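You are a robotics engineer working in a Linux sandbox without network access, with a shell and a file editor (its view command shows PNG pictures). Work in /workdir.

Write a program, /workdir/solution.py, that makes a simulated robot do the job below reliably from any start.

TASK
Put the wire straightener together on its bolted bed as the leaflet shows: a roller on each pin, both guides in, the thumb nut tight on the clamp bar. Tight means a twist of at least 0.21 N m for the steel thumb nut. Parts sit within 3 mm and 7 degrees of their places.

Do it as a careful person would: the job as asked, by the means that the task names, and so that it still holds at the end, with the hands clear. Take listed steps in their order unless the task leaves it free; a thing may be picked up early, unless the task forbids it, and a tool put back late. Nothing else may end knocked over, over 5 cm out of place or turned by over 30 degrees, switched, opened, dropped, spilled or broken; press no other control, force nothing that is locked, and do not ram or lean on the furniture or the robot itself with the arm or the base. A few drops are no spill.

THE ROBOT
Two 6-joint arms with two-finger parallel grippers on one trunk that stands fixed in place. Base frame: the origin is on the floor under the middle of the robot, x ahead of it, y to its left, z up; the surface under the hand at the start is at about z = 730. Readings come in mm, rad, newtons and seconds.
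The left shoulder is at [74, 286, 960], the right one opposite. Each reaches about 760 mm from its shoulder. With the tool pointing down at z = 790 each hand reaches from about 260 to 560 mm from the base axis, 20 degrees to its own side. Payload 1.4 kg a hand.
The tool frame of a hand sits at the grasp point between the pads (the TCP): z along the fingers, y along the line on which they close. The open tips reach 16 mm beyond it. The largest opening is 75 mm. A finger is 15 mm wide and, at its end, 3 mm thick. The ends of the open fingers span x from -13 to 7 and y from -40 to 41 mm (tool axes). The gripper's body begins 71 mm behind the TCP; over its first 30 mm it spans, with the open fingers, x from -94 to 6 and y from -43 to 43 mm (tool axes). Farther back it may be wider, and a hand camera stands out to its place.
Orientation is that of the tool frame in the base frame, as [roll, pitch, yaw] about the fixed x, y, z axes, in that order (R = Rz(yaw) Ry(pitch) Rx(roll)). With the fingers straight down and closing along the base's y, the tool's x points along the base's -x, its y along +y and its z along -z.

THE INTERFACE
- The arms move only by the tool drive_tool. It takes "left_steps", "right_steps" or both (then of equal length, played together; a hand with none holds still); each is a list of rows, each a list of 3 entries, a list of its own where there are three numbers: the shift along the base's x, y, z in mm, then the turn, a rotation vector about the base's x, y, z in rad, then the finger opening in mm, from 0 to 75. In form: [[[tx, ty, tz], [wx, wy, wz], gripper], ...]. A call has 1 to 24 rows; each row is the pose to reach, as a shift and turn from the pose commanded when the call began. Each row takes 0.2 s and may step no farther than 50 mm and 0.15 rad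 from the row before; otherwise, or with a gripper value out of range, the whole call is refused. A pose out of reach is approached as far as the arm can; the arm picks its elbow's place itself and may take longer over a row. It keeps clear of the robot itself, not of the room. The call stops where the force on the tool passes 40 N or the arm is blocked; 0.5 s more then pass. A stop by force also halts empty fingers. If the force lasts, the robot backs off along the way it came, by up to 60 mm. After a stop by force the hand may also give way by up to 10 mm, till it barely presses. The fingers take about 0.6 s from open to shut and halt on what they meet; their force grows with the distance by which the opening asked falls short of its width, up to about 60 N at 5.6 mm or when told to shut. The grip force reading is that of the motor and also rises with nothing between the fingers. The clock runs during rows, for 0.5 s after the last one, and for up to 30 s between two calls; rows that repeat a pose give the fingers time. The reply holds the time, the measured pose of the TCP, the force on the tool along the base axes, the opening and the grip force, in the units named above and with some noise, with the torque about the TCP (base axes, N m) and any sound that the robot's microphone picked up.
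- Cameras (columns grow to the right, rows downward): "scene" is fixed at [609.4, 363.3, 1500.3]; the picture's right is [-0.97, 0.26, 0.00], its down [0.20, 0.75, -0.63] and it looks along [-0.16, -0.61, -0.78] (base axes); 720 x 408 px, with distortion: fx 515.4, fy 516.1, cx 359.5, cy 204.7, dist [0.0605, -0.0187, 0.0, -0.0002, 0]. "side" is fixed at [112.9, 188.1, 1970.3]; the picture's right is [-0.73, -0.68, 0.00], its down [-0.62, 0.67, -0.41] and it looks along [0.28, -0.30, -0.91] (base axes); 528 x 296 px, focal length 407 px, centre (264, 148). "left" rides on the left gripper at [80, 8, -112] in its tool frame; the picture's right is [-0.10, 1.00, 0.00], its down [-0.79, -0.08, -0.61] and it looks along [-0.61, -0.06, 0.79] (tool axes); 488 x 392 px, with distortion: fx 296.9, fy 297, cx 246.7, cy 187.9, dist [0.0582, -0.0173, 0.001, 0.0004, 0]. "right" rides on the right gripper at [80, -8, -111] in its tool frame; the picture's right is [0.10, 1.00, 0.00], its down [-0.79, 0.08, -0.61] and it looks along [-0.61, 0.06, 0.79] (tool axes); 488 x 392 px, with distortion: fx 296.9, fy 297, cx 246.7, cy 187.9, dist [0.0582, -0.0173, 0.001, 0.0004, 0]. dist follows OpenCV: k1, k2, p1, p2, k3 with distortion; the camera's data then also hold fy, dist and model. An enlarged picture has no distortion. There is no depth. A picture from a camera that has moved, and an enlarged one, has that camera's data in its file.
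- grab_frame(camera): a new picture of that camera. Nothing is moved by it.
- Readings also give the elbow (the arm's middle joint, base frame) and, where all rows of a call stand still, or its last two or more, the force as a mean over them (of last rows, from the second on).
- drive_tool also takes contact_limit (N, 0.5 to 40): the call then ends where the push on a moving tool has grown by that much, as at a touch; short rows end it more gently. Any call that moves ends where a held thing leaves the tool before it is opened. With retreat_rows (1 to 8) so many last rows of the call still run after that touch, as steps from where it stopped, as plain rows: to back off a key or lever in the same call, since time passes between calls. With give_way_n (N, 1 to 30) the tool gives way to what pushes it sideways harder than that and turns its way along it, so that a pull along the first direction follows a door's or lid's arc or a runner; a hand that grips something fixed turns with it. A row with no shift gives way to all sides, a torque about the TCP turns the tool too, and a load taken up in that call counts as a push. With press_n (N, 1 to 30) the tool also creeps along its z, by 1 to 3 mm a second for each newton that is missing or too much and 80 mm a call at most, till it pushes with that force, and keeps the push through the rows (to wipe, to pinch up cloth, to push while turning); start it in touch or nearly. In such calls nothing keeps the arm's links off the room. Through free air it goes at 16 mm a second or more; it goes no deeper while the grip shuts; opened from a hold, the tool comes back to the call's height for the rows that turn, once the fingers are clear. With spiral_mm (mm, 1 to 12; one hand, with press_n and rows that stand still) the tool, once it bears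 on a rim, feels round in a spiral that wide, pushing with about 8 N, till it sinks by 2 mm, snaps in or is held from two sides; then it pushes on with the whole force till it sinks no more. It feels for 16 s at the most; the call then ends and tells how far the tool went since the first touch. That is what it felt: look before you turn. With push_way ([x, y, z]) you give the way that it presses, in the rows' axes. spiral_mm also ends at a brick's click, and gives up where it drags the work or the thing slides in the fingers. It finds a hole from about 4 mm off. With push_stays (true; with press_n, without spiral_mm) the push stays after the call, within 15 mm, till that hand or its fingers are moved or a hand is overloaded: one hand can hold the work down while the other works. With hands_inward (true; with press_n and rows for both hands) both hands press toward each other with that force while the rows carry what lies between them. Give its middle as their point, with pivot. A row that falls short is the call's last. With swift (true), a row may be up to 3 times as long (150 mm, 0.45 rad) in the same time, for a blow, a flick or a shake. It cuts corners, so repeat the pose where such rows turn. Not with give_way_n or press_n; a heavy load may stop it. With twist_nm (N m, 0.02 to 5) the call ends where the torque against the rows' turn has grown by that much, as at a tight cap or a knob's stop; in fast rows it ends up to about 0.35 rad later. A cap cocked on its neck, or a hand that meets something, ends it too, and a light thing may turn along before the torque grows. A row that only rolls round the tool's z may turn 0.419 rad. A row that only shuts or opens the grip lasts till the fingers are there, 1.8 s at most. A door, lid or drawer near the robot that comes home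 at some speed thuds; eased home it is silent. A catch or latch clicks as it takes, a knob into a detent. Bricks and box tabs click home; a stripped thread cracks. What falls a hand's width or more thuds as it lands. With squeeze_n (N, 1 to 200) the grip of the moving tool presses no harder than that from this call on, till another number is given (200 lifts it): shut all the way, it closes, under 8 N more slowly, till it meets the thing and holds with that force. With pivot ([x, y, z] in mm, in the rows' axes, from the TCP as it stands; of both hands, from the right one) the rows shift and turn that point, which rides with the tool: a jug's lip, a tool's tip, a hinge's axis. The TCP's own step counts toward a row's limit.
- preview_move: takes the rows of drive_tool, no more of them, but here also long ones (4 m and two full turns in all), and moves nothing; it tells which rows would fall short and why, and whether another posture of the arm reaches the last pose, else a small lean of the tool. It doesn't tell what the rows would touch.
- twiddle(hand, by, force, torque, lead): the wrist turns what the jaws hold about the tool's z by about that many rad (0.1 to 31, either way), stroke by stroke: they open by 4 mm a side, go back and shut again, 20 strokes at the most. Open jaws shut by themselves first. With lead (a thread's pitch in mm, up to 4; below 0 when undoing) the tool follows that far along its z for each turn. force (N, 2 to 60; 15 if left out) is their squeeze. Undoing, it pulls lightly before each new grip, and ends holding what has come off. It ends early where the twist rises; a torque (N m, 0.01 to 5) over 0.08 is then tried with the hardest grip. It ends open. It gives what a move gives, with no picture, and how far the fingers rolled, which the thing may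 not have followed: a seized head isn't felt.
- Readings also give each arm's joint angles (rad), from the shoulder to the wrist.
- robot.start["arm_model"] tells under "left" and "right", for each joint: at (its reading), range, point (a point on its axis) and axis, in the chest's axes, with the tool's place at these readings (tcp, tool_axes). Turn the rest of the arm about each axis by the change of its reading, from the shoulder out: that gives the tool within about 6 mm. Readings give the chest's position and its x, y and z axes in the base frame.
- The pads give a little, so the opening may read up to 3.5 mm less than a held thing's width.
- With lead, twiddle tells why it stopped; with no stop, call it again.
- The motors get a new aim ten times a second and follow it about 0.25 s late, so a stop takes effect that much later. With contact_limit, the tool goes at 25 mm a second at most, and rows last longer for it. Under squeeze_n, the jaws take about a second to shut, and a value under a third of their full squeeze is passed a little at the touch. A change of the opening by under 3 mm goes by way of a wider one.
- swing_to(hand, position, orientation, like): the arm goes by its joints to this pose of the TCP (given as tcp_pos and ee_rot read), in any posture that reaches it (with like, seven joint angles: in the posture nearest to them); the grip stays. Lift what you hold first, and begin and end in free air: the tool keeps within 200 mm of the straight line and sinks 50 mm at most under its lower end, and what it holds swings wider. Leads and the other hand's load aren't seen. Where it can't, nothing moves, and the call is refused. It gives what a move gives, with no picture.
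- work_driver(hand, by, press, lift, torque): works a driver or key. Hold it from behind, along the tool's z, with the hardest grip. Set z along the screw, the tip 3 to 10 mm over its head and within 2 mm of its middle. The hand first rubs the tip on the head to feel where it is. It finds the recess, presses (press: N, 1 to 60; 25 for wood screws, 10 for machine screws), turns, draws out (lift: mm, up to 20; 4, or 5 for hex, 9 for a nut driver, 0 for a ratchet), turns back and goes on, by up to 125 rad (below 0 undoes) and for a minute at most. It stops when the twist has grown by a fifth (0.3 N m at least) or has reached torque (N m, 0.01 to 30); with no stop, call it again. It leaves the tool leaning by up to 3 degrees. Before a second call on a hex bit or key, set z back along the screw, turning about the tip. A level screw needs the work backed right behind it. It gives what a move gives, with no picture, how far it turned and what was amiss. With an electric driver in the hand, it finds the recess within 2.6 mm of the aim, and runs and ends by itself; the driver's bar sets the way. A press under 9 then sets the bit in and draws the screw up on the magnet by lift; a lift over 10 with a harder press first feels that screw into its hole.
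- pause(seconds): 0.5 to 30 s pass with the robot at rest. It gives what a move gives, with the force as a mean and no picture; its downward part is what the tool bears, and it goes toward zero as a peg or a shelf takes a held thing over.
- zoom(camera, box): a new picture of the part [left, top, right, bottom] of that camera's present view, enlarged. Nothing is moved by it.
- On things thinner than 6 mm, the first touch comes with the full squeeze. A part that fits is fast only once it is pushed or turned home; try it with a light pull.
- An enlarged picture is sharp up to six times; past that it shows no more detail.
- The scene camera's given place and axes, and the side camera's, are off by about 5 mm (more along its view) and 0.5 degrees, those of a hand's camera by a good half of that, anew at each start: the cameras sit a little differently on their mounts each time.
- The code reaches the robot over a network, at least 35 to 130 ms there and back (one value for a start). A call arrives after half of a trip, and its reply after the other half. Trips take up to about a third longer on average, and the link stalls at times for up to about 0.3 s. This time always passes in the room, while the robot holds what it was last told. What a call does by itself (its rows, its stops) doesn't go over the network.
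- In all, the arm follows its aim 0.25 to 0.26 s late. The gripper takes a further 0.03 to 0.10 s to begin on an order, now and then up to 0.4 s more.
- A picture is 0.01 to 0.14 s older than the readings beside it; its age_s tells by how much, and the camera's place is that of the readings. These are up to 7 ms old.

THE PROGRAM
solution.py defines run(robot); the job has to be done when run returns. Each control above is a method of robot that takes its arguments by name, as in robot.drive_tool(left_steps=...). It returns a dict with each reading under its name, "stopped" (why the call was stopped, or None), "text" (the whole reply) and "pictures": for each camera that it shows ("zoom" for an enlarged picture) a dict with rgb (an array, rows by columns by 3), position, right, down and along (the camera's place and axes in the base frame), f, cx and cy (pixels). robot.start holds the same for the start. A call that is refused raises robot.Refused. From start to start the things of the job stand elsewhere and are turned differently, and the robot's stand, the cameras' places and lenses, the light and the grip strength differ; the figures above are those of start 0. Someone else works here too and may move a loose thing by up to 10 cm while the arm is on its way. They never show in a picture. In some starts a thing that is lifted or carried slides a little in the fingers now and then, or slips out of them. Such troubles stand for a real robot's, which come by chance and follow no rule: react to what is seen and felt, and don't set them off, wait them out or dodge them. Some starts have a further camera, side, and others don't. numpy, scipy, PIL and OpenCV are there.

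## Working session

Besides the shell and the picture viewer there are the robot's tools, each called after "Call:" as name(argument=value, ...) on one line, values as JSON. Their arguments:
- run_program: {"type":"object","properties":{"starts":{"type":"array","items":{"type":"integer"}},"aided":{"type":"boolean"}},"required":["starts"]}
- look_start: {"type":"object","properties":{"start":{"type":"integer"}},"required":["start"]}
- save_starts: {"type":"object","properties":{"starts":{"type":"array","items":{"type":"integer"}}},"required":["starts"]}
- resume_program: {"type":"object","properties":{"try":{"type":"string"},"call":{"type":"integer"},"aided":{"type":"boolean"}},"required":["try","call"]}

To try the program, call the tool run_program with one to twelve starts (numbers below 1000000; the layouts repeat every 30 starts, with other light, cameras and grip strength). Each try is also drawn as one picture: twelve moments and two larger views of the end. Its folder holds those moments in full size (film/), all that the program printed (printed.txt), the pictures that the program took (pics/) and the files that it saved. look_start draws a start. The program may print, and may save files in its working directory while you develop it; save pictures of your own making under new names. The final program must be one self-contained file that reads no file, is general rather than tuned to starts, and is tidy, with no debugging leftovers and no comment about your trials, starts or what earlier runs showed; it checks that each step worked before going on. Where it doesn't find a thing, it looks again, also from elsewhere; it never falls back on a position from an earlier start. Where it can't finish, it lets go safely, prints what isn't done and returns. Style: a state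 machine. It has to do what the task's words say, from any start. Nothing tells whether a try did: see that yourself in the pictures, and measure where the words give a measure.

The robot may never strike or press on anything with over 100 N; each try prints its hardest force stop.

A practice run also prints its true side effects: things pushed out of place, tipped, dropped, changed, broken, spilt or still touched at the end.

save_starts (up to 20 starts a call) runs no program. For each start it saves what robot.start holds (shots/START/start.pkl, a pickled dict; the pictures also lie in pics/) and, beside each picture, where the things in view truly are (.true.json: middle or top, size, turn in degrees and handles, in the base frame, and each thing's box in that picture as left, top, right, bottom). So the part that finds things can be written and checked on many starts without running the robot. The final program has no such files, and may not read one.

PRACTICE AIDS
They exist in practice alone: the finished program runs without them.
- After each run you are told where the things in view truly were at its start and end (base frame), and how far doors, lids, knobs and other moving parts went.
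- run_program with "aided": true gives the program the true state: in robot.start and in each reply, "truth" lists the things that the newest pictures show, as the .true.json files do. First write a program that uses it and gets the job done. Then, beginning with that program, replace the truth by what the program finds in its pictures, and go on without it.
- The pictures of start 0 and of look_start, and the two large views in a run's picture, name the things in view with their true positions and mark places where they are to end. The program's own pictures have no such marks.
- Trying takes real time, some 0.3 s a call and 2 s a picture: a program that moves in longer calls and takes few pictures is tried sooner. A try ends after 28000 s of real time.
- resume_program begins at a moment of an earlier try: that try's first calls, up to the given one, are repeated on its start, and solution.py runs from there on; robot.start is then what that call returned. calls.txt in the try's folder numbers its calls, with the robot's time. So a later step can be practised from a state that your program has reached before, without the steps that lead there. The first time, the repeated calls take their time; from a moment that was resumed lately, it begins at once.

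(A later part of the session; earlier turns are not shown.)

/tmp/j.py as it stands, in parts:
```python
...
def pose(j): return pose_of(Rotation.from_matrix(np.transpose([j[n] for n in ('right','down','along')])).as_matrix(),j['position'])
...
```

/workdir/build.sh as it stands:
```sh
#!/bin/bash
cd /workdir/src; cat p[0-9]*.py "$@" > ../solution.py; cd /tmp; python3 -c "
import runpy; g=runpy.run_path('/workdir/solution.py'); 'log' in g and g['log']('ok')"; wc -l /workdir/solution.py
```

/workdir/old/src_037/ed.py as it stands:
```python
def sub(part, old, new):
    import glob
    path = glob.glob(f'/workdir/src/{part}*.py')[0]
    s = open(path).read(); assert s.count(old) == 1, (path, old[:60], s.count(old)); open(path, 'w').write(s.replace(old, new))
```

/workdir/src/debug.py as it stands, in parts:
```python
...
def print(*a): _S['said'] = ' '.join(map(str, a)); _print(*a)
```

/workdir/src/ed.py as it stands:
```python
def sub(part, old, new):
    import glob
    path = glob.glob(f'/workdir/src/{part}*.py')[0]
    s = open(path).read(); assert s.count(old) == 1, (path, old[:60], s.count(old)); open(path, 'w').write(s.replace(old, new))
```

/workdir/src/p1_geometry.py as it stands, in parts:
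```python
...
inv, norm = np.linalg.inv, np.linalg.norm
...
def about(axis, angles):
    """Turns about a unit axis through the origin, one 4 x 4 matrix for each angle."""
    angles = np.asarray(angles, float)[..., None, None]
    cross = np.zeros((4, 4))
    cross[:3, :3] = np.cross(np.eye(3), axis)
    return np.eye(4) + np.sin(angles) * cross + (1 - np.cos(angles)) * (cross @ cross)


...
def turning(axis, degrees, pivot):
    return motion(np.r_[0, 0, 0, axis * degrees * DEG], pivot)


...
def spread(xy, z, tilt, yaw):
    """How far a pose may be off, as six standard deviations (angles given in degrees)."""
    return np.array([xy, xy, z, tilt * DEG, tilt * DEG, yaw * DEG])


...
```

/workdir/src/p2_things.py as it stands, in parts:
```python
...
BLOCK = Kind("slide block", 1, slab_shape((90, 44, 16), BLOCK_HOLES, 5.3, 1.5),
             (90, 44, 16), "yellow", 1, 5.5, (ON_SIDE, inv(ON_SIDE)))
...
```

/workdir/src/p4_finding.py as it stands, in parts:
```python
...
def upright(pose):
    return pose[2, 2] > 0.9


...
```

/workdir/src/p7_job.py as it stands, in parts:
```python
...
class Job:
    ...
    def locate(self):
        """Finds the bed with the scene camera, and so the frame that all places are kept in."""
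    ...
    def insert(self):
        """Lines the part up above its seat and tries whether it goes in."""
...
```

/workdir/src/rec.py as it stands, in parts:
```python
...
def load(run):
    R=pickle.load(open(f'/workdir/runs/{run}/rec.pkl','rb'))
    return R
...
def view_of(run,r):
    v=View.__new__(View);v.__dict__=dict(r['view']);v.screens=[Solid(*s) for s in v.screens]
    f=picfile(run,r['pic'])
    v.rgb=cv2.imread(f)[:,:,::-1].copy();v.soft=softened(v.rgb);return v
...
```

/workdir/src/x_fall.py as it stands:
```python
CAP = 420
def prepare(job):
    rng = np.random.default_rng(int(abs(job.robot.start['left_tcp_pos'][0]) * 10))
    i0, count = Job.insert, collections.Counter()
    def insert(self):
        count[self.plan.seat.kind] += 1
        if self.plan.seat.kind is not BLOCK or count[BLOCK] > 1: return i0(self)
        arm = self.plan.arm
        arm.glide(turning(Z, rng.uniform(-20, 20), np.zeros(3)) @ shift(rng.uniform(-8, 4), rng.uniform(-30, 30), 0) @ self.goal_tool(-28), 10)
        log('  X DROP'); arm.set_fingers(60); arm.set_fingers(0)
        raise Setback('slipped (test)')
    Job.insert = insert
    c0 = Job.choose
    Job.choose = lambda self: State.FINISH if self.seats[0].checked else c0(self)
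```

```bash
cd /workdir; awk '/X DROP/{f=1} f' runs/045_start4/log.txt | grep -E "BOTH|CONFIRMED|locate|HOLD|leads" | cut -c1-230 | head -30; python3 - <<'EOF'
import sys;sys.path.insert(0,'/workdir/src')
from lib import *
import glob
fs=sorted(glob.glob('/workdir/runs/045_start4/pics/*.png'))
print([os.path.basename(f)[:-4] for f in fs])
EOF
```

```text
  59  109.6   leads blo~ 3,-26,21 0.83; blo~ -47,19,31 0.37; blo~ -168,-370,22 0.35; missing slide block
  64  134.8   BOTH block z 17 axis z 1.00 x 0 -> 0.13 (5.2 -17.8 17.1 yaw -91 lean 0.0)
  64  134.8   BOTH block z 8 axis z 1.00 x 0 -> 0.00 (7.0 -28.5 7.8 yaw 88 lean 0.0)
  64  134.8   BOTH block z 31 axis z 0.00 x 0 -> 0.10 (-22.7 -12.6 31.7 yaw -106 lean 90.0)
  64  134.8   BOTH block z 22 axis z 0.00 x 0 -> 0.21 (-13.1 -16.6 20.9 yaw -91 lean 90.0)
  64  134.8   BOTH block z 31 axis z 0.00 x 0 -> 0.11 (-19.8 -12.9 31.6 yaw -91 lean 90.0)
  64  134.8   BOTH block z 22 axis z 0.00 x 0 -> 0.28 (-13.3 -16.7 21.2 yaw -91 lean 90.0)
  64  134.8   BOTH block z 15 axis z 0.97 x 0 -> 0.63 (-0.2 -17.0 29.6 yaw 89 lean 11.0)
  64  134.8   BOTH block z 29 axis z -0.26 x 0 -> 0.29 (-16.7 -16.1 19.8 yaw -91 lean 79.1)
  64  134.8   BOTH block z 29 axis z 0.26 x 0 -> 0.45 (-2.5 -26.8 50.7 yaw -103 lean 49.8)
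  64  134.8   CONFIRMED blo~ -0,-17,30 0.57;truth [ -1.1 -22.1  30. ] yaw -91 tilt 12
  66  150.4   locate slide block pic 67 score 0.58 [0.3 0.1 2.3 | 0.1 0.7 0.2] (0.1 -17.0 31.9 yaw 89 lean 11.7)
  68  152.4   locate slide block pic 69 score 0.60 [-0.5 1.8 -0.8 | 0.1 0.3 -0.0] (-0.5 -15.1 31.1 yaw 89 lean 12.0)
  75  163.3   HOLD block pic 76 sups 0.61/45 0.23/-8 0.61/45 0.30/-8 change [0.5 0.1 0.1 | 0.3 -0.1 -0.1] now (-171.2 147.0 74.8 yaw 135 lean 0.5) truth [-170.6  139.4   70. ] yaw -45 tilt 1
  83  181.4   locate slide block pic 84 score 0.53 [1.2 -0.3 3.8 | -0.0 -0.0 -0.3] (-168.8 149.7 11.8 yaw 135 lean 0.1)
  85  183.5   locate slide block pic 86 score 0.52 [0.7 -0.2 -1.2 | 0.0 0.0 0.1] (-168.1 149.4 10.6 yaw 135 lean 0.0)
  93  197.1   HOLD block pic 94 sups 0.59/46 0.59/46 0.39/6 0.59/43 change [0.4 -0.1 0.7 | 0.4 0.9 -0.1] now (2.2 -1.6 75.1 yaw -90 lean 0.9) truth [ 0.9 -7.1 75. ] yaw 90 tilt 1
['000_left', '000_right', '000_scene', '000_side', '001_scene', '002_zoom', '006_left', '008_left', '011_left', '013_left', '016_left', '022_right', '024_right', '027_right', '029_right', '032_right', '036_scene', '037_zoom', '038_zoom', '039_zoom', '040_zoom', '041_zoom', '046_zoom', '048_zoom', '058_left', '069_scene', '070_zoom', '071_zoom', '072_zoom', '073_zoom', '077_zoom', '080_zoom', '083_zoom', '085_zoom', '093_zoom', '103_zoom', '105_zoom', '113_right', '114_zoom', '117_right', '121_right', '123_right', '128_right', '129_zoom', '131_right', '132_zoom', '134_right', '135_zoom', '139_right', '149_right', '150_zoom']
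```

```bash
cd /workdir; cat src/rec.py; sed -n '/^def locate/,/^def /p' src/p4*.py src/p3*.py; sed -n '/^def any_yaw/,/^def /p' src/p4*.py
```

```text
import sys;sys.path.insert(0,'/workdir/src')
from lib import *
SH={k:v.shape for k,v in list(globals().items()) if isinstance(v,Kind)};SH['BED']=BED
def load(run):
    R=pickle.load(open(f'/workdir/runs/{run}/rec.pkl','rb'))
    return R
def picfile(run,pic):
    calls=[int(l.split()[0])+1 for l in open(f'/workdir/runs/{run}/calls.txt') if 'zoom' in l or 'grab' in l]
    files=sorted([f for f in glob.glob(f'/workdir/runs/{run}/pics/*.png') if '/000_' not in f],key=lambda f:int(os.path.basename(f).split('_')[0]))
    return files[calls.index(pic)]
def view_of(run,r):
    v=View.__new__(View);v.__dict__=dict(r['view']);v.screens=[Solid(*s) for s in v.screens]
    f=picfile(run,r['pic'])
    v.rgb=cv2.imread(f)[:,:,::-1].copy();v.soft=softened(v.rgb);return v
if __name__=='__main__':
    run=sys.argv[1];pics=list(map(int,sys.argv[2].split(',')));R=load(run);ims=[]
    k=float(sys.argv[3]) if len(sys.argv)>3 else 1
    for p in pics:
        rs=[r for r in R if r['pic']==p]
        v=view_of(run,rs[-1]);im=None
        im=draw(v,[],k,gamma=.8)
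        for j,r in enumerate(rs):
            w=view_of(run,r)
            for q in w.outline(SH[r['shape']],r['pose'],250)[1]:cv2.circle(im,tuple((((q+.5)*k-.5)*16).astype(int)),12,[(0,0,255),(255,255,0),(0,255,255)][j%3],-1,cv2.LINE_AA,4)
        im=im[::-1,::-1].copy();cv2.putText(im,str(p),(4,16),0,.5,(0,255,255),1);ims.append(im)
    mosaic(ims,int(sys.argv[4]) if len(sys.argv)>4 else 3)
def locate(view, kind, poses, radius, doubt, tries=4):
    """The best match for a thing within a radius of any of these poses, which share a place."""
    centre, extent = poses[0][:3, 3], norm(kind.size) / 2
    coarse = view.excerpt(centre, extent + radius, min(1.5, 32 / extent))
    reach = int(radius * coarse.scale(centre)) + 2
    blur = max(2, 1.5 * view.scale(centre) / coarse.scale(centre))
    widths = (*np.geomspace(blur, 1.4, 3), 1, 0.7)
    matches = best_slides(coarse, coarse.edge_maps(1.2), kind.shape, poses, reach, tries)
    starts = [slid(coarse, pose, slide, doubt[2] / radius) for _, pose, slide in matches]
    starts += list(poses) if len(poses) == 1 else []
    guesses = [shift(0, 0, centre[2] - start[2, 3]) @ start for start in starts]
    fits = [fit(view, kind.shape, guess, doubt, widths, start)
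            for guess, start in zip(guesses, starts)]
    best = max((rated(view, kind, found) for found in fits), key=lambda thing: thing.score)
    if kind is NUT and len(poses) > 1 and abs(best.pose[2, 2]) < 0.9:
        other = rated(view, kind, fit(view, kind.shape, best.pose @ HUB_ACROSS, doubt, widths[2:]))
        return other if other.score > best.score + 0.05 else best
    return best


def roller_or_nut(view, thing):
def any_yaw(kind, rest, place):
    """The poses of a thing that rests on a place in one way, however it is turned there."""
    turns = kind.turns if abs(rest[2, 2]) > 0.999 else 1
    return shift(place) @ about(Z, np.arange(0, 360 / turns, 6) * DEG if turns else [0]) @ rest


def upright(pose):
```

```bash
cd /workdir; cat > /tmp/flip.py <<'EOF'
import sys;sys.path.insert(0,'/workdir/src')
from rec import *
from multiprocessing import Pool
def one(run):
    out=[]
    try: R=load(run)
    except Exception: return out
    for r in R:
        if r['shape']=='BLOCK' and 'other' not in r and 'doubt' not in r and not r.get('hold') and norm(r['guess'][:3,3]-(2.85,0,18))>0.1 and upright(r['pose']) and r['support']>.35:
            try: v=view_of(run,r)
            except Exception as e: continue
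            level=r['pose'][2,2]>.999
            d=spread(4,2,0.1 if level else 3,8)
            o=locate(v,BLOCK,[r['pose']@about(Z,np.pi)],3,d,1)
            out.append((r['support']-o.score,run,r['pic'],r['support'],o.score))
    return out
runs=[os.path.basename(p) for p in sorted(glob.glob('/workdir/runs/0[34]*_*')) if os.path.exists(p+'/rec.pkl')]
with Pool(4) as p: res=sorted(sum(p.map(one,runs),[]))
print(len(res),np.percentile([r[0] for r in res],[5,10,25,50,75]))
for r in res[:22]: print(f'{r[0]:.2f}',r[1],r[2],f'{r[3]:.2f} {r[4]:.2f}')
EOF
nproc; time python3 /tmp/flip.py
```

```text
2
141 [-0.1   0.02  0.09  0.11  0.12]
-0.21 044_start16 110 0.44 0.66
-0.18 045_start16 128 0.39 0.57
-0.16 044_start16 165 0.49 0.65
-0.11 045_start4 86 0.52 0.64
-0.10 045_start4 67 0.58 0.68
-0.10 044_start16 167 0.60 0.71
-0.10 044_start16 89 0.59 0.69
-0.10 045_start4 84 0.53 0.62
-0.09 044_start16 112 0.63 0.72
-0.09 045_start4 69 0.60 0.69
-0.08 044_start16 114 0.64 0.73
-0.08 044_start16 87 0.65 0.73
-0.02 031_start16 57 0.60 0.61
-0.01 031_start13 64 0.35 0.36
0.02 031_start15 61 0.40 0.38
0.06 032_start42 39 0.66 0.60
0.07 036_start33 39 0.69 0.62
0.07 045_start16 58 0.69 0.62
0.07 045_start16 76 0.72 0.65
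0.08 044_start19 72 0.72 0.64
0.08 044_start19 99 0.70 0.62
0.08 044_start16 58 0.73 0.65
real	0m22.323s
user	0m40.882s
sys	0m2.856s
```

```bash
cd /workdir/src; python3 - <<'EOF'
from ed import sub
sub('p7', '''        level, lying = abs(thing.pose[2, :3]).max() > 0.999, abs(thing.pose[2, 2]) < 0.9

        def turned_by(turns):
            poses = [turning(Z, turn, thing.at) @ thing.pose for turn in turns]
            return locate(view, kind, poses, radius, spread(4, 2, 0.1 if level else 3, 8), 6)
''', '''        level, lying = abs(thing.pose[2, :3]).max() > 0.999, abs(thing.pose[2, 2]) < 0.9
        doubt = spread(4, 2, 0.1 if level else 3, 8)

        def turned_by(turns):
            poses = [turning(Z, turn, thing.at) @ thing.pose for turn in turns]
            return locate(view, kind, poses, radius, doubt, 6)
''')
sub('p7', '''            seen = other if other.score > seen.score + 0.08 * lying else seen
''', '''            seen = other if other.score > seen.score + 0.08 * lying else seen
        elif first and kind is BLOCK:   # only its holes tell which way round it is
            other = locate(view, kind, [seen.pose @ about(Z, np.pi)], 3, doubt, 1)
            seen = other if other.score > seen.score + 0.04 else seen
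''')
EOF
cd ..; ./build.sh debug.py x_fall.py
```

```text
2826 /workdir/solution.py
```

Call:
run_program(starts=[4,34], aided=true)

```text
start 4: the program ran to its end; ended at 227 s after 105 calls; force stops 0; side effects: none; picture: runs/046_start4/film.png
truly, at the start (base frame, mm): slide block middle [407.0, 108.0, 738.0], turned 15.0 degrees; axle pin middle [403.0, -234.0, 763.0], turned -90.0 degrees; grooved roller middle [342.0, -182.0, 737.0], turned 84.0 degrees; axle pin middle [441.0, -234.0, 763.0], turned -90.0 degrees; grooved roller middle [361.0, -322.0, 737.0], turned -6.0 degrees; axle pin middle [479.0, -234.0, 763.0], turned -90.0 degrees; grooved roller middle [320.0, -460.0, 737.0], turned 103.0 degrees; axle pin middle [517.0, -234.0, 763.0], turned -90.0 degrees; grooved roller middle [505.0, -435.0, 737.0], turned 124.0 degrees; axle pin middle [555.0, -235.0, 763.0], turned -90.0 degrees; grooved roller middle [542.0, -324.0, 737.0], turned -121.0 degrees; wire guide middle [531.0, 133.0, 748.0], turned -103.0 degrees; wire guide middle [368.0, -380.0, 748.0], turned 149.0 degrees; clamp bar middle [344.0, -33.0, 736.0], turned -95.0 degrees; steel thumb nut middle [621.0, -323.0, 737.0], turned 172.0 degrees; pin rack middle [479.0, -234.0, 743.0], turned -90.0 degrees
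truly, at the end (base frame, mm): slide block middle [523.0, -70.0, 748.0], turned -90.0 degrees; axle pin middle [403.0, -234.0, 763.0], turned -90.0 degrees; grooved roller middle [342.0, -182.0, 737.0], turned 84.0 degrees; axle pin middle [441.0, -234.0, 763.0], turned -90.0 degrees; grooved roller middle [361.0, -322.0, 737.0], turned -6.0 degrees; axle pin middle [479.0, -234.0, 763.0], turned -90.0 degrees; grooved roller middle [320.0, -460.0, 737.0], turned 103.0 degrees; axle pin middle [517.0, -234.0, 763.0], turned -90.0 degrees; grooved roller middle [505.0, -435.0, 737.0], turned 124.0 degrees; axle pin middle [555.0, -235.0, 763.0], turned -90.0 degrees; grooved roller middle [542.0, -324.0, 737.0], turned -121.0 degrees; wire guide middle [531.0, 133.0, 748.0], turned -103.0 degrees; wire guide middle [368.0, -380.0, 748.0], turned 149.0 degrees; clamp bar middle [344.0, -33.0, 736.0], turned -95.0 degrees; steel thumb nut middle [621.0, -323.0, 737.0], turned 172.0 degrees; brown reel box inner wall middle [268.0, 480.0, 731.0], turned to -0.0 degrees (shut 90.0, open 0.0)
truly, parts that move: brown reel box inner wall turns from 90 (shut) to 0 (open) degrees: -0 at the start, -0 to -0 on the way, -0 at the end; brown reel box wall top turns from 90 (shut) to 0 (open) degrees: -0 at the start, -0 to -0 on the way, -0 at the end
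Setback in INSERT: slipped (test)
Not done: a clamp bar is not in its place.
Not done: a thumb nut is not in its place.
Not done: a pin is not in its place.
Not done: a pin is not in its place.
Not done: a pin is not in its place.
Not done: a pin is not in its place.
Not done: a pin is not in its place.
Not done: a roller is not in its place.
Not done: a roller is not in its place.
Not done: a roller is not in its place.
Not done: a roller is not in its place.
Not done: a roller is not in its place.
Not done: a guide is not in its place.
Not done: a guide is not in its place.
Not done: the thumb nut is not tight.

start 34: the program ran to its end; ended at 340 s after 181 calls; force stops 0; side effects: none; picture: runs/046_start34/film.png
truly, at the start (base frame, mm): slide block middle [407.0, 108.0, 738.0], turned 15.0 degrees; axle pin middle [403.0, -234.0, 763.0], turned -90.0 degrees; grooved roller middle [342.0, -182.0, 737.0], turned 84.0 degrees; axle pin middle [441.0, -234.0, 763.0], turned -90.0 degrees; grooved roller middle [361.0, -322.0, 737.0], turned -6.0 degrees; axle pin middle [479.0, -234.0, 763.0], turned -90.0 degrees; grooved roller middle [320.0, -460.0, 737.0], turned 103.0 degrees; axle pin middle [517.0, -234.0, 763.0], turned -90.0 degrees; grooved roller middle [505.0, -435.0, 737.0], turned 124.0 degrees; axle pin middle [555.0, -235.0, 763.0], turned -90.0 degrees; grooved roller middle [542.0, -324.0, 737.0], turned -121.0 degrees; wire guide middle [531.0, 133.0, 748.0], turned -103.0 degrees; wire guide middle [368.0, -380.0, 748.0], turned 149.0 degrees; clamp bar middle [344.0, -33.0, 736.0], turned -95.0 degrees; steel thumb nut middle [621.0, -323.0, 737.0], turned 172.0 degrees; pin rack middle [479.0, -234.0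, 743.0], turned -90.0 degrees
truly, at the end (base frame, mm): slide block middle [523.0, -70.0, 748.0], turned -90.0 degrees; axle pin middle [403.0, -234.0, 763.0], turned -90.0 degrees; grooved roller middle [342.0, -182.0, 737.0], turned 84.0 degrees; axle pin middle [441.0, -234.0, 763.0], turned -90.0 degrees; grooved roller middle [361.0, -322.0, 737.0], turned -6.0 degrees; axle pin middle [479.0, -234.0, 763.0], turned -90.0 degrees; grooved roller middle [320.0, -460.0, 737.0], turned 103.0 degrees; axle pin middle [517.0, -234.0, 763.0], turned -90.0 degrees; grooved roller middle [505.0, -435.0, 737.0], turned 124.0 degrees; axle pin middle [555.0, -235.0, 763.0], turned -90.0 degrees; grooved roller middle [542.0, -324.0, 737.0], turned -121.0 degrees; wire guide middle [531.0, 133.0, 748.0], turned -103.0 degrees; wire guide middle [368.0, -380.0, 748.0], turned 149.0 degrees; clamp bar middle [344.0, -33.0, 736.0], turned -95.0 degrees; steel thumb nut middle [621.0, -323.0, 737.0], turned 172.0 degrees; brown reel box inner wall middle [268.0, 480.0, 731.0], turned to -0.0 degrees (shut 90.0, open 0.0)
truly, parts that move: brown reel box inner wall turns from 90 (shut) to 0 (open) degrees: -0 at the start, -0 to -0 on the way, -0 at the end; brown reel box right front ear turns from 90 (shut) to 0 (open) degrees: -0 at the start, -0 to -0 on the way, -0 at the end
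Setback in APPROACH: the slide block is not where it was
Setback in INSERT: slipped (test)
Not done: a clamp bar is not in its place.
Not done: a thumb nut is not in its place.
Not done: a pin is not in its place.
Not done: a pin is not in its place.
Not done: a pin is not in its place.
Not done: a pin is not in its place.
Not done: a pin is not in its place.
Not done: a roller is not in its place.
Not done: a roller is not in its place.
Not done: a roller is not in its place.
Not done: a roller is not in its place.
Not done: a roller is not in its place.
Not done: a guide is not in its place.
Not done: a guide is not in its place.
Not done: the thumb nut is not tight.
```

```bash
cd /workdir; for s in 4 34; do echo == $s; awk '/X DROP/{f=1} f' runs/046_start$s/log.txt | grep -E "SETBACK|STOPPED|PLAN|CONFIRMED|locate|SHOVE|SEAT|END" | cut -c1-175 | head -24; done
```

```text
== 4
  49   96.8   SETBACK Setback in INSERT: slipped (test) truth [  0.9 -23.2  30. ] yaw -89 tilt 11
  64  135.5   CONFIRMED
  69  157.7   CONFIRMED
  75  175.8   CONFIRMED blo~ 2,-18,30 0.72;truth [  0.9 -23.2  30. ] yaw -89 tilt 11
  75  175.8   PLAN slide block right cost 6.1 width 44 pick (6.3 -29.2 49.8 yaw -96 lean 31.8) place (2.8 -11.5 45.8 yaw -90 lean 30.0) seat
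  77  190.2   locate slide block pic 78 score 0.69 [1.1 0.3 1.8 | 0.1 -0.5 0.2] (3.3 -17.5 32.1 yaw -89 lean 10.8)
  77  190.2   locate slide block pic 78 score 0.59 [-0.0 -0.0 0.1 | -0.0 0.2 0.0] (3.3 -17.6 32.2 yaw 91 lean 11.0)
  79  192.1   locate slide block pic 80 score 0.71 [-0.3 1.2 0.3 | 0.1 -0.0 -0.1] (3.0 -16.3 32.4 yaw -89 lean 10.8)
 101  217.1   SEAT block pic 102 sup 0.67 shown 0.87 [0.4 -0.8 1.0 | -0.4 0.2 0.3] ev 47 True truth [ 1.9 -6.2 18. ] yaw -90 tilt 0
 105  226.7 END cpu 60
== 34
  66  138.9   SETBACK Setback in INSERT: slipped (test) truth [20.  41.3 28. ] yaw -106 tilt 11
  82  185.1   CONFIRMED blo~ 19,49,28 0.67;truth [20.  41.3 28. ] yaw -106 tilt 11
  82  185.1   PLAN slide block right cost 3.8 width 44 pick (17.4 49.5 48.3 yaw -103 lean 20.2) place (2.8 -3.5 45.8 yaw -90 lean 30.0) seat
  84  208.6   locate slide block pic 85 score 0.73 [-0.5 0.8 2.3 | 0.1 0.3 0.2] (18.5 49.7 30.5 yaw -106 lean 11.3)
  84  208.6   locate slide block pic 85 score 0.62 [-0.1 -0.1 0.2 | -0.1 0.1 0.0] (18.4 49.7 30.7 yaw 74 lean 11.3)
  86  210.5   locate slide block pic 87 score 0.72 [-0.7 -0.5 -1.7 | -0.3 0.3 -0.1] (17.7 49.3 28.8 yaw -106 lean 11.5)
 160  302.6   SEAT block pic 161 sup 0.68 shown 0.73 [0.0 -2.2 4.6 | -5.1 0.4 0.2] ev 36 False truth [ 3.9 -7.6 22. ] yaw -90 tilt 5
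 163  308.5   SEAT block pic 164 sup 0.70 shown 0.79 [0.6 -1.1 3.8 | -5.0 0.2 -0.0] ev 48 False truth [ 3.9 -7.6 22. ] yaw -90 tilt 5
 166  313.1   SEAT block pic 167 sup 0.71 shown 0.80 [-0.1 -0.8 4.0 | -5.1 -0.3 0.1] ev 64 False truth [ 3.9 -7.6 22. ] yaw -90 tilt 5
 166  313.1 SHOVE cpu 75
 178  331.8   SEAT block pic 179 sup 0.68 shown 0.69 [-0.1 0.8 -0.2 | -0.2 -0.4 -0.2] ev 55 True truth [ 3.9 -6.6 18. ] yaw -90 tilt 0
 181  339.6 END cpu 76
```

```bash
cd /workdir; ./build.sh; mkdir -p old/src_047; cp src/p*.py old/src_047/; cp solution.py old/solution_047.py; awk 'length>100' solution.py | wc -l; python3 -m pyflakes solution.py 2>&1 | head; grep -n -i "open(\|pickle\|debug\|start [0-9]\|truth" solution.py | head; diff old/solution_037.py solution.py | grep -c '^[<>]'; sed -n 1,32p solution.py; ls runs | sed 's/.*start//' | sort -n | uniq | tr '\n' ' '
```

```text
2656 /workdir/solution.py
0
python3.13: No module named pyflakes
70
"""Puts the wire straightener together on its bolted bed.

All places are kept in the bed's frame: origin under the middle of the plate, x toward the
stud, y to the left, z up from the table; lengths are in mm and angles in rad. The scene camera
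finds the bed and the parts. Each arm is calibrated against the bed with its own camera, which
then guides every grasp and every fit. A state machine works through the leaflet's steps.
"""
import collections
import copy
import enum
import itertools
from dataclasses import dataclass, field

import cv2
import numpy as np
from scipy.ndimage import maximum_filter
from scipy.optimize import least_squares
from scipy.spatial import ConvexHull
from scipy.spatial.transform import Rotation

DEG = np.pi / 180
X, Y, Z = np.eye(3)
inv, norm = np.linalg.inv, np.linalg.norm


# ---------------------------------------------------------------------------- rigid motions

def pose_of(rotation=None, position=(0, 0, 0)):
    pose = np.eye(4)
    if rotation is not None:
        pose[:3, :3] = rotation
    pose[:3, 3] = position
0 1 2 3 4 5 6 7 8 9 10 11 12 13 14 15 16 17 18 19 20 21 22 23 24 25 26 27 28 29 30 31 32 33 34 35 36 37 39 41 42 46 49 
```

Call:
run_program(starts=[57,58,59,60,61])

```text
start 57: the program ran to its end; ended at 1302 s after 714 calls; force stops 0; side effects: none; picture: runs/047_start57/film.png
truly, at the start (base frame, mm): slide block middle [503.0, 178.0, 738.0], turned -164.0 degrees; axle pin middle [397.0, -191.0, 763.0], turned -94.0 degrees; grooved roller middle [448.0, -372.0, 737.0], turned 18.0 degrees; axle pin middle [435.0, -193.0, 763.0], turned -94.0 degrees; grooved roller middle [573.0, -276.0, 737.0], turned 157.0 degrees; axle pin middle [473.0, -196.0, 763.0], turned -94.0 degrees; grooved roller middle [322.0, -160.0, 737.0], turned 51.0 degrees; axle pin middle [511.0, -198.0, 763.0], turned -94.0 degrees; grooved roller middle [267.0, -228.0, 737.0], turned 161.0 degrees; axle pin middle [549.0, -200.0, 763.0], turned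 -94.0 degrees; grooved roller middle [302.0, -331.0, 737.0], turned 71.0 degrees; wire guide middle [183.0, -45.0, 748.0], turned 136.0 degrees; wire guide middle [343.0, -6.0, 748.0], turned -74.0 degrees; clamp bar middle [268.0, 6.0, 736.0], turned 170.0 degrees; steel thumb nut middle [320.0, -389.0, 737.0], turned -113.0 degrees; pin rack middle [473.0, -196.0, 743.0], turned -94.0 degrees
truly, at the end (base frame, mm): slide block middle [472.0, -21.0, 748.0], turned -90.0 degrees; axle pin middle [433.0, 32.0, 761.0], turned -70.0 degrees; grooved roller middle [463.0, -47.0, 763.0], turned 68.0 degrees; axle pin middle [434.0, -72.0, 761.0], turned -82.0 degrees; grooved roller middle [464.0, 6.0, 763.0], turned 157.0 degrees; axle pin middle [434.0, -20.0, 761.0], turned -77.0 degrees; grooved roller middle [434.0, -20.0, 763.0], turned 13.0 degrees; axle pin middle [463.0, -46.0, 761.0], turned -83.0 degrees; grooved roller middle [434.0, 32.0, 763.0], turned 162.0 degrees; axle pin middle [464.0, 6.0, 761.0], turned -68.0 degrees; grooved roller middle [434.0, -73.0, 763.0], turned 165.0 degrees; wire guide middle [449.0, 79.0, 758.0], turned 88.0 degrees; wire guide middle [448.0, -119.0, 758.0], turned -91.0 degrees; clamp bar middle [508.0, -21.0, 762.0], turned 90.0 degrees; steel thumb nut middle [508.0, -20.0, 775.0], turned 58.0 degrees; brown reel box inner wall middle [218.0, 530.0, 731.0], turned to -0.0 degrees (shut 90.0, open 0.0)
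truly, parts that move: brown reel box inner wall turns from 90 (shut) to 0 (open) degrees: -0 at the start, -0 to -0 on the way, -0 at the end
The thumb nut is tight, with a twist of 0.57 N m.
Setback in APPROACH: the guide is not where it was

start 58: the program ran to its end; ended at 1002 s after 627 calls; force stops 0; side effects: none; picture: runs/047_start58/film.png
truly, at the start (base frame, mm): slide block middle [440.0, -57.0, 738.0], turned 140.0 degrees; axle pin middle [448.0, -286.0, 763.0], turned -74.0 degrees; grooved roller middle [677.0, -300.0, 737.0], turned -86.0 degrees; axle pin middle [485.0, -276.0, 763.0], turned -74.0 degrees; grooved roller middle [516.0, -453.0, 737.0], turned -168.0 degrees; axle pin middle [521.0, -266.0, 763.0], turned -74.0 degrees; grooved roller middle [311.0, -397.0, 737.0], turned -89.0 degrees; axle pin middle [558.0, -255.0, 763.0], turned -74.0 degrees; grooved roller middle [653.0, -383.0, 737.0], turned 147.0 degrees; axle pin middle [594.0, -245.0, 763.0], turned -74.0 degrees; grooved roller middle [379.0, -325.0, 737.0], turned -100.0 degrees; wire guide middle [570.0, 156.0, 748.0], turned 156.0 degrees; wire guide middle [692.0, 14.0, 748.0], turned 87.0 degrees; clamp bar middle [351.0, -178.0, 736.0], turned 34.0 degrees; steel thumb nut middle [326.0, -269.0, 737.0], turned -178.0 degrees; copper reel middle [440.0, 245.0, 740.0], turned -90.0 degrees
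truly, at the end (base frame, mm): slide block middle [572.0, -71.0, 748.0], turned -90.0 degrees; axle pin middle [534.0, -122.0, 761.0], turned -60.0 degrees; grooved roller middle [534.0, -18.0, 763.0], turned -76.0 degrees; axle pin middle [534.0, -70.0, 761.0], turned -50.0 degrees; grooved roller middle [534.0, -70.0, 763.0], turned -149.0 degrees; axle pin middle [563.0, -97.0, 761.0], turned -50.0 degrees; grooved roller middle [563.0, -97.0, 763.0], turned -20.0 degrees; axle pin middle [563.0, -45.0, 761.0], turned -38.0 degrees; grooved roller middle [533.0, -122.0, 763.0], turned 178.0 degrees; axle pin middle [534.0, -18.0, 761.0], turned -63.0 degrees; grooved roller middle [563.0, -45.0, 763.0], turned -80.0 degrees; wire guide middle [549.0, -169.0, 758.0], turned 90.0 degrees; wire guide middle [548.0, 29.0, 758.0], turned 90.0 degrees; clamp bar middle [607.0, -71.0, 762.0], turned 90.0 degrees; steel thumb nut middle [608.0, -70.0, 775.0], turned 142.0 degrees; brown reel box inner wall middle [318.0, 480.0, 731.0], turned to -0.0 degrees (shut 90.0, open 0.0)
truly, parts that move: brown reel box inner wall turns from 90 (shut) to 0 (open) degrees: -0 at the start, -0 to -0 on the way, -0 at the end; brown reel box right front ear turns from 90 (shut) to 0 (open) degrees: -0 at the start, -0 to -0 on the way, -0 at the end; brown reel box right back ear turns from 90 (shut) to 0 (open) degrees: 0 at the start, 0 to 0 on the way, 0 at the end
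The thumb nut is tight, with a twist of 0.70 N m.

start 59: the program ran to its end; ended at 1011 s after 586 calls; force stops 0; side effects: none; picture: runs/047_start59/film.png
truly, at the start (base frame, mm): slide block middle [355.0, 58.0, 738.0], turned 38.0 degrees; axle pin middle [320.0, -317.0, 763.0], turned -82.0 degrees; grooved roller middle [292.0, -113.0, 737.0], turned 129.0 degrees; axle pin middle [358.0, -312.0, 763.0], turned -82.0 degrees; grooved roller middle [504.0, -457.0, 737.0], turned 90.0 degrees; axle pin middle [396.0, -307.0, 763.0], turned -82.0 degrees; grooved roller middle [446.0, -408.0, 737.0], turned 157.0 degrees; axle pin middle [433.0, -302.0, 763.0], turned -82.0 degrees; grooved roller middle [366.0, -119.0, 737.0], turned 1.0 degrees; axle pin middle [471.0, -297.0, 763.0], turned -82.0 degrees; grooved roller middle [570.0, -294.0, 737.0], turned -79.0 degrees; wire guide middle [200.0, -262.0, 748.0], turned 112.0 degrees; wire guide middle [581.0, -115.0, 748.0], turned 59.0 degrees; clamp bar middle [345.0, -470.0, 736.0], turned 10.0 degrees; steel thumb nut middle [206.0, -161.0, 737.0], turned -98.0 degrees; copper reel middle [340.0, 195.0, 740.0], turned -90.0 degrees
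truly, at the end (base frame, mm): slide block middle [473.0, -121.0, 748.0], turned -90.0 degrees; axle pin middle [434.0, -68.0, 761.0], turned 16.0 degrees; grooved roller middle [434.0, -172.0, 763.0], turned 89.0 degrees; axle pin middle [433.0, -172.0, 761.0], turned -61.0 degrees; grooved roller middle [464.0, -94.0, 763.0], turned 121.0 degrees; axle pin middle [433.0, -120.0, 761.0], turned -52.0 degrees; grooved roller middle [463.0, -147.0, 763.0], turned -174.0 degrees; axle pin middle [463.0, -147.0, 761.0], turned -52.0 degrees; grooved roller middle [433.0, -120.0, 763.0], turned -11.0 degrees; axle pin middle [464.0, -94.0, 761.0], turned -45.0 degrees; grooved roller middle [434.0, -68.0, 763.0], turned -60.0 degrees; wire guide middle [449.0, -21.0, 758.0], turned 89.0 degrees; wire guide middle [448.0, -219.0, 758.0], turned 89.0 degrees; clamp bar middle [508.0, -121.0, 762.0], turned 90.0 degrees; steel thumb nut middle [508.0, -120.0, 775.0], turned 19.0 degrees; brown reel box inner wall middle [218.0, 430.0, 731.0], turned to -0.0 degrees (shut 90.0, open 0.0)
truly, parts that move: brown reel box inner wall turns from 90 (shut) to 0 (open) degrees: -0 at the start, -0 to -0 on the way, -0 at the end; brown reel box right front ear turns from 90 (shut) to 0 (open) degrees: -0 at the start, -0 to -0 on the way, -0 at the end; brown reel box back wall turns from 90 (shut) to 0 (open) degrees: -0 at the start, -0 to -0 on the way, -0 at the end
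The thumb nut is tight, with a twist of 0.76 N m.

start 60: the program ran to its end; ended at 1117 s after 656 calls; force stops 0; side effects: none; picture: runs/047_start60/film.png
truly, at the start (base frame, mm): slide block middle [392.0, -102.0, 738.0], turned -67.0 degrees; axle pin middle [362.0, -192.0, 763.0], turned -91.0 degrees; grooved roller middle [326.0, 96.0, 737.0], turned -173.0 degrees; axle pin middle [400.0, -192.0, 763.0], turned -91.0 degrees; grooved roller middle [299.0, -147.0, 737.0], turned 178.0 degrees; axle pin middle [438.0, -193.0, 763.0], turned -91.0 degrees; grooved roller middle [429.0, -295.0, 737.0], turned 151.0 degrees; axle pin middle [476.0, -194.0, 763.0], turned -91.0 degrees; grooved roller middle [316.0, -381.0, 737.0], turned -77.0 degrees; axle pin middle [514.0, -195.0, 763.0], turned -91.0 degrees; grooved roller middle [450.0, -357.0, 737.0], turned -98.0 degrees; wire guide middle [249.0, -284.0, 748.0], turned 70.0 degrees; wire guide middle [595.0, 54.0, 748.0], turned -50.0 degrees; clamp bar middle [593.0, -180.0, 736.0], turned -46.0 degrees; steel thumb nut middle [603.0, -266.0, 737.0], turned 159.0 degrees; pin rack middle [438.0, -193.0, 743.0], turned -91.0 degrees
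truly, at the end (base frame, mm): slide block middle [523.0, -19.0, 748.0], turned -90.0 degrees; axle pin middle [514.0, 6.0, 761.0], turned -80.0 degrees; grooved roller middle [484.0, -20.0, 763.0], turned 138.0 degrees; axle pin middle [484.0, 32.0, 761.0], turned -67.0 degrees; grooved roller middle [483.0, -72.0, 763.0], turned 135.0 degrees; axle pin middle [484.0, -72.0, 761.0], turned -68.0 degrees; grooved roller middle [514.0, -45.0, 763.0], turned -178.0 degrees; axle pin middle [484.0, -20.0, 761.0], turned -68.0 degrees; grooved roller middle [483.0, 32.0, 763.0], turned 22.0 degrees; axle pin middle [513.0, -45.0, 761.0], turned -68.0 degrees; grooved roller middle [514.0, 6.0, 763.0], turned -61.0 degrees; wire guide middle [498.0, 79.0, 758.0], turned 90.0 degrees; wire guide middle [498.0, -119.0, 758.0], turned -90.0 degrees; clamp bar middle [558.0, -20.0, 762.0], turned -90.0 degrees; steel thumb nut middle [558.0, -20.0, 775.0], turned -170.0 degrees; brown reel box inner wall middle [268.0, 530.0, 731.0], turned to -0.0 degrees (shut 90.0, open 0.0)
truly, parts that move: brown reel box inner wall turns from 90 (shut) to 0 (open) degrees: -0 at the start, -0 to -0 on the way, -0 at the end; brown reel box right side turns from 90 (shut) to 0 (open) degrees: 0 at the start, 0 to 0 on the way, 0 at the end
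The thumb nut is tight, with a twist of 0.34 N m.
Setback in CARRY: the guide slipped out
Setback in CARRY: stopped in row 18 (right hand): the held thing left the tool; the commanded pose is now the measured one

start 61: the program ran to its end; ended at 883 s after 577 calls; force stops 0; side effects: none; picture: runs/047_start61/film.png
truly, at the start (base frame, mm): slide block middle [475.0, 188.0, 738.0], turned -25.0 degrees; axle pin middle [321.0, -178.0, 763.0], turned -94.0 degrees; grooved roller middle [332.0, -396.0, 737.0], turned -77.0 degrees; axle pin middle [359.0, -181.0, 763.0], turned -94.0 degrees; grooved roller middle [225.0, -59.0, 737.0], turned 154.0 degrees; axle pin middle [397.0, -184.0, 763.0], turned -94.0 degrees; grooved roller middle [580.0, -390.0, 737.0], turned 23.0 degrees; axle pin middle [434.0, -186.0, 763.0], turned -94.0 degrees; grooved roller middle [452.0, -342.0, 737.0], turned 112.0 degrees; axle pin middle [472.0, -189.0, 763.0], turned -94.0 degrees; grooved roller middle [354.0, -258.0, 737.0], turned 135.0 degrees; wire guide middle [545.0, -327.0, 748.0], turned 50.0 degrees; wire guide middle [351.0, 116.0, 748.0], turned -140.0 degrees; clamp bar middle [572.0, -20.0, 736.0], turned 113.0 degrees; steel thumb nut middle [556.0, -193.0, 737.0], turned 117.0 degrees; pin rack middle [397.0, -184.0, 743.0], turned -94.0 degrees
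truly, at the end (base frame, mm): slide block middle [473.0, -20.0, 748.0], turned -91.0 degrees; axle pin middle [433.0, 32.0, 761.0], turned -111.0 degrees; grooved roller middle [433.0, -73.0, 763.0], turned -36.0 degrees; axle pin middle [433.0, -72.0, 761.0], turned -78.0 degrees; grooved roller middle [434.0, 32.0, 763.0], turned -137.0 degrees; axle pin middle [433.0, -20.0, 761.0], turned -82.0 degrees; grooved roller middle [433.0, -20.0, 763.0], turned 32.0 degrees; axle pin middle [463.0, -46.0, 761.0], turned -82.0 degrees; grooved roller middle [463.0, -46.0, 763.0], turned 142.0 degrees; axle pin middle [464.0, 7.0, 761.0], turned -64.0 degrees; grooved roller middle [464.0, 6.0, 763.0], turned 133.0 degrees; wire guide middle [448.0, -119.0, 758.0], turned 88.0 degrees; wire guide middle [449.0, 79.0, 758.0], turned -90.0 degrees; clamp bar middle [509.0, -21.0, 762.0], turned 90.0 degrees; steel thumb nut middle [508.0, -20.0, 775.0], turned 178.0 degrees; brown reel box inner wall middle [218.0, 530.0, 731.0], turned to -0.0 degrees (shut 90.0, open 0.0)
truly, parts that move: brown reel box inner wall turns from 90 (shut) to 0 (open) degrees: -0 at the start, -0 to -0 on the way, -0 at the end; brown reel box front wall turns from 90 (shut) to 0 (open) degrees: -0 at the start, -0 to -0 on the way, -0 at the end
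The thumb nut is tight, with a twist of 0.48 N m.
```

```bash
cd /workdir; cmp solution.py old/solution_047.py && echo same; wc -l solution.py; ls
```

```text
same
2656 solution.py
build.sh
dev
old
pics
runs
shots
solution.py
src
start0
```

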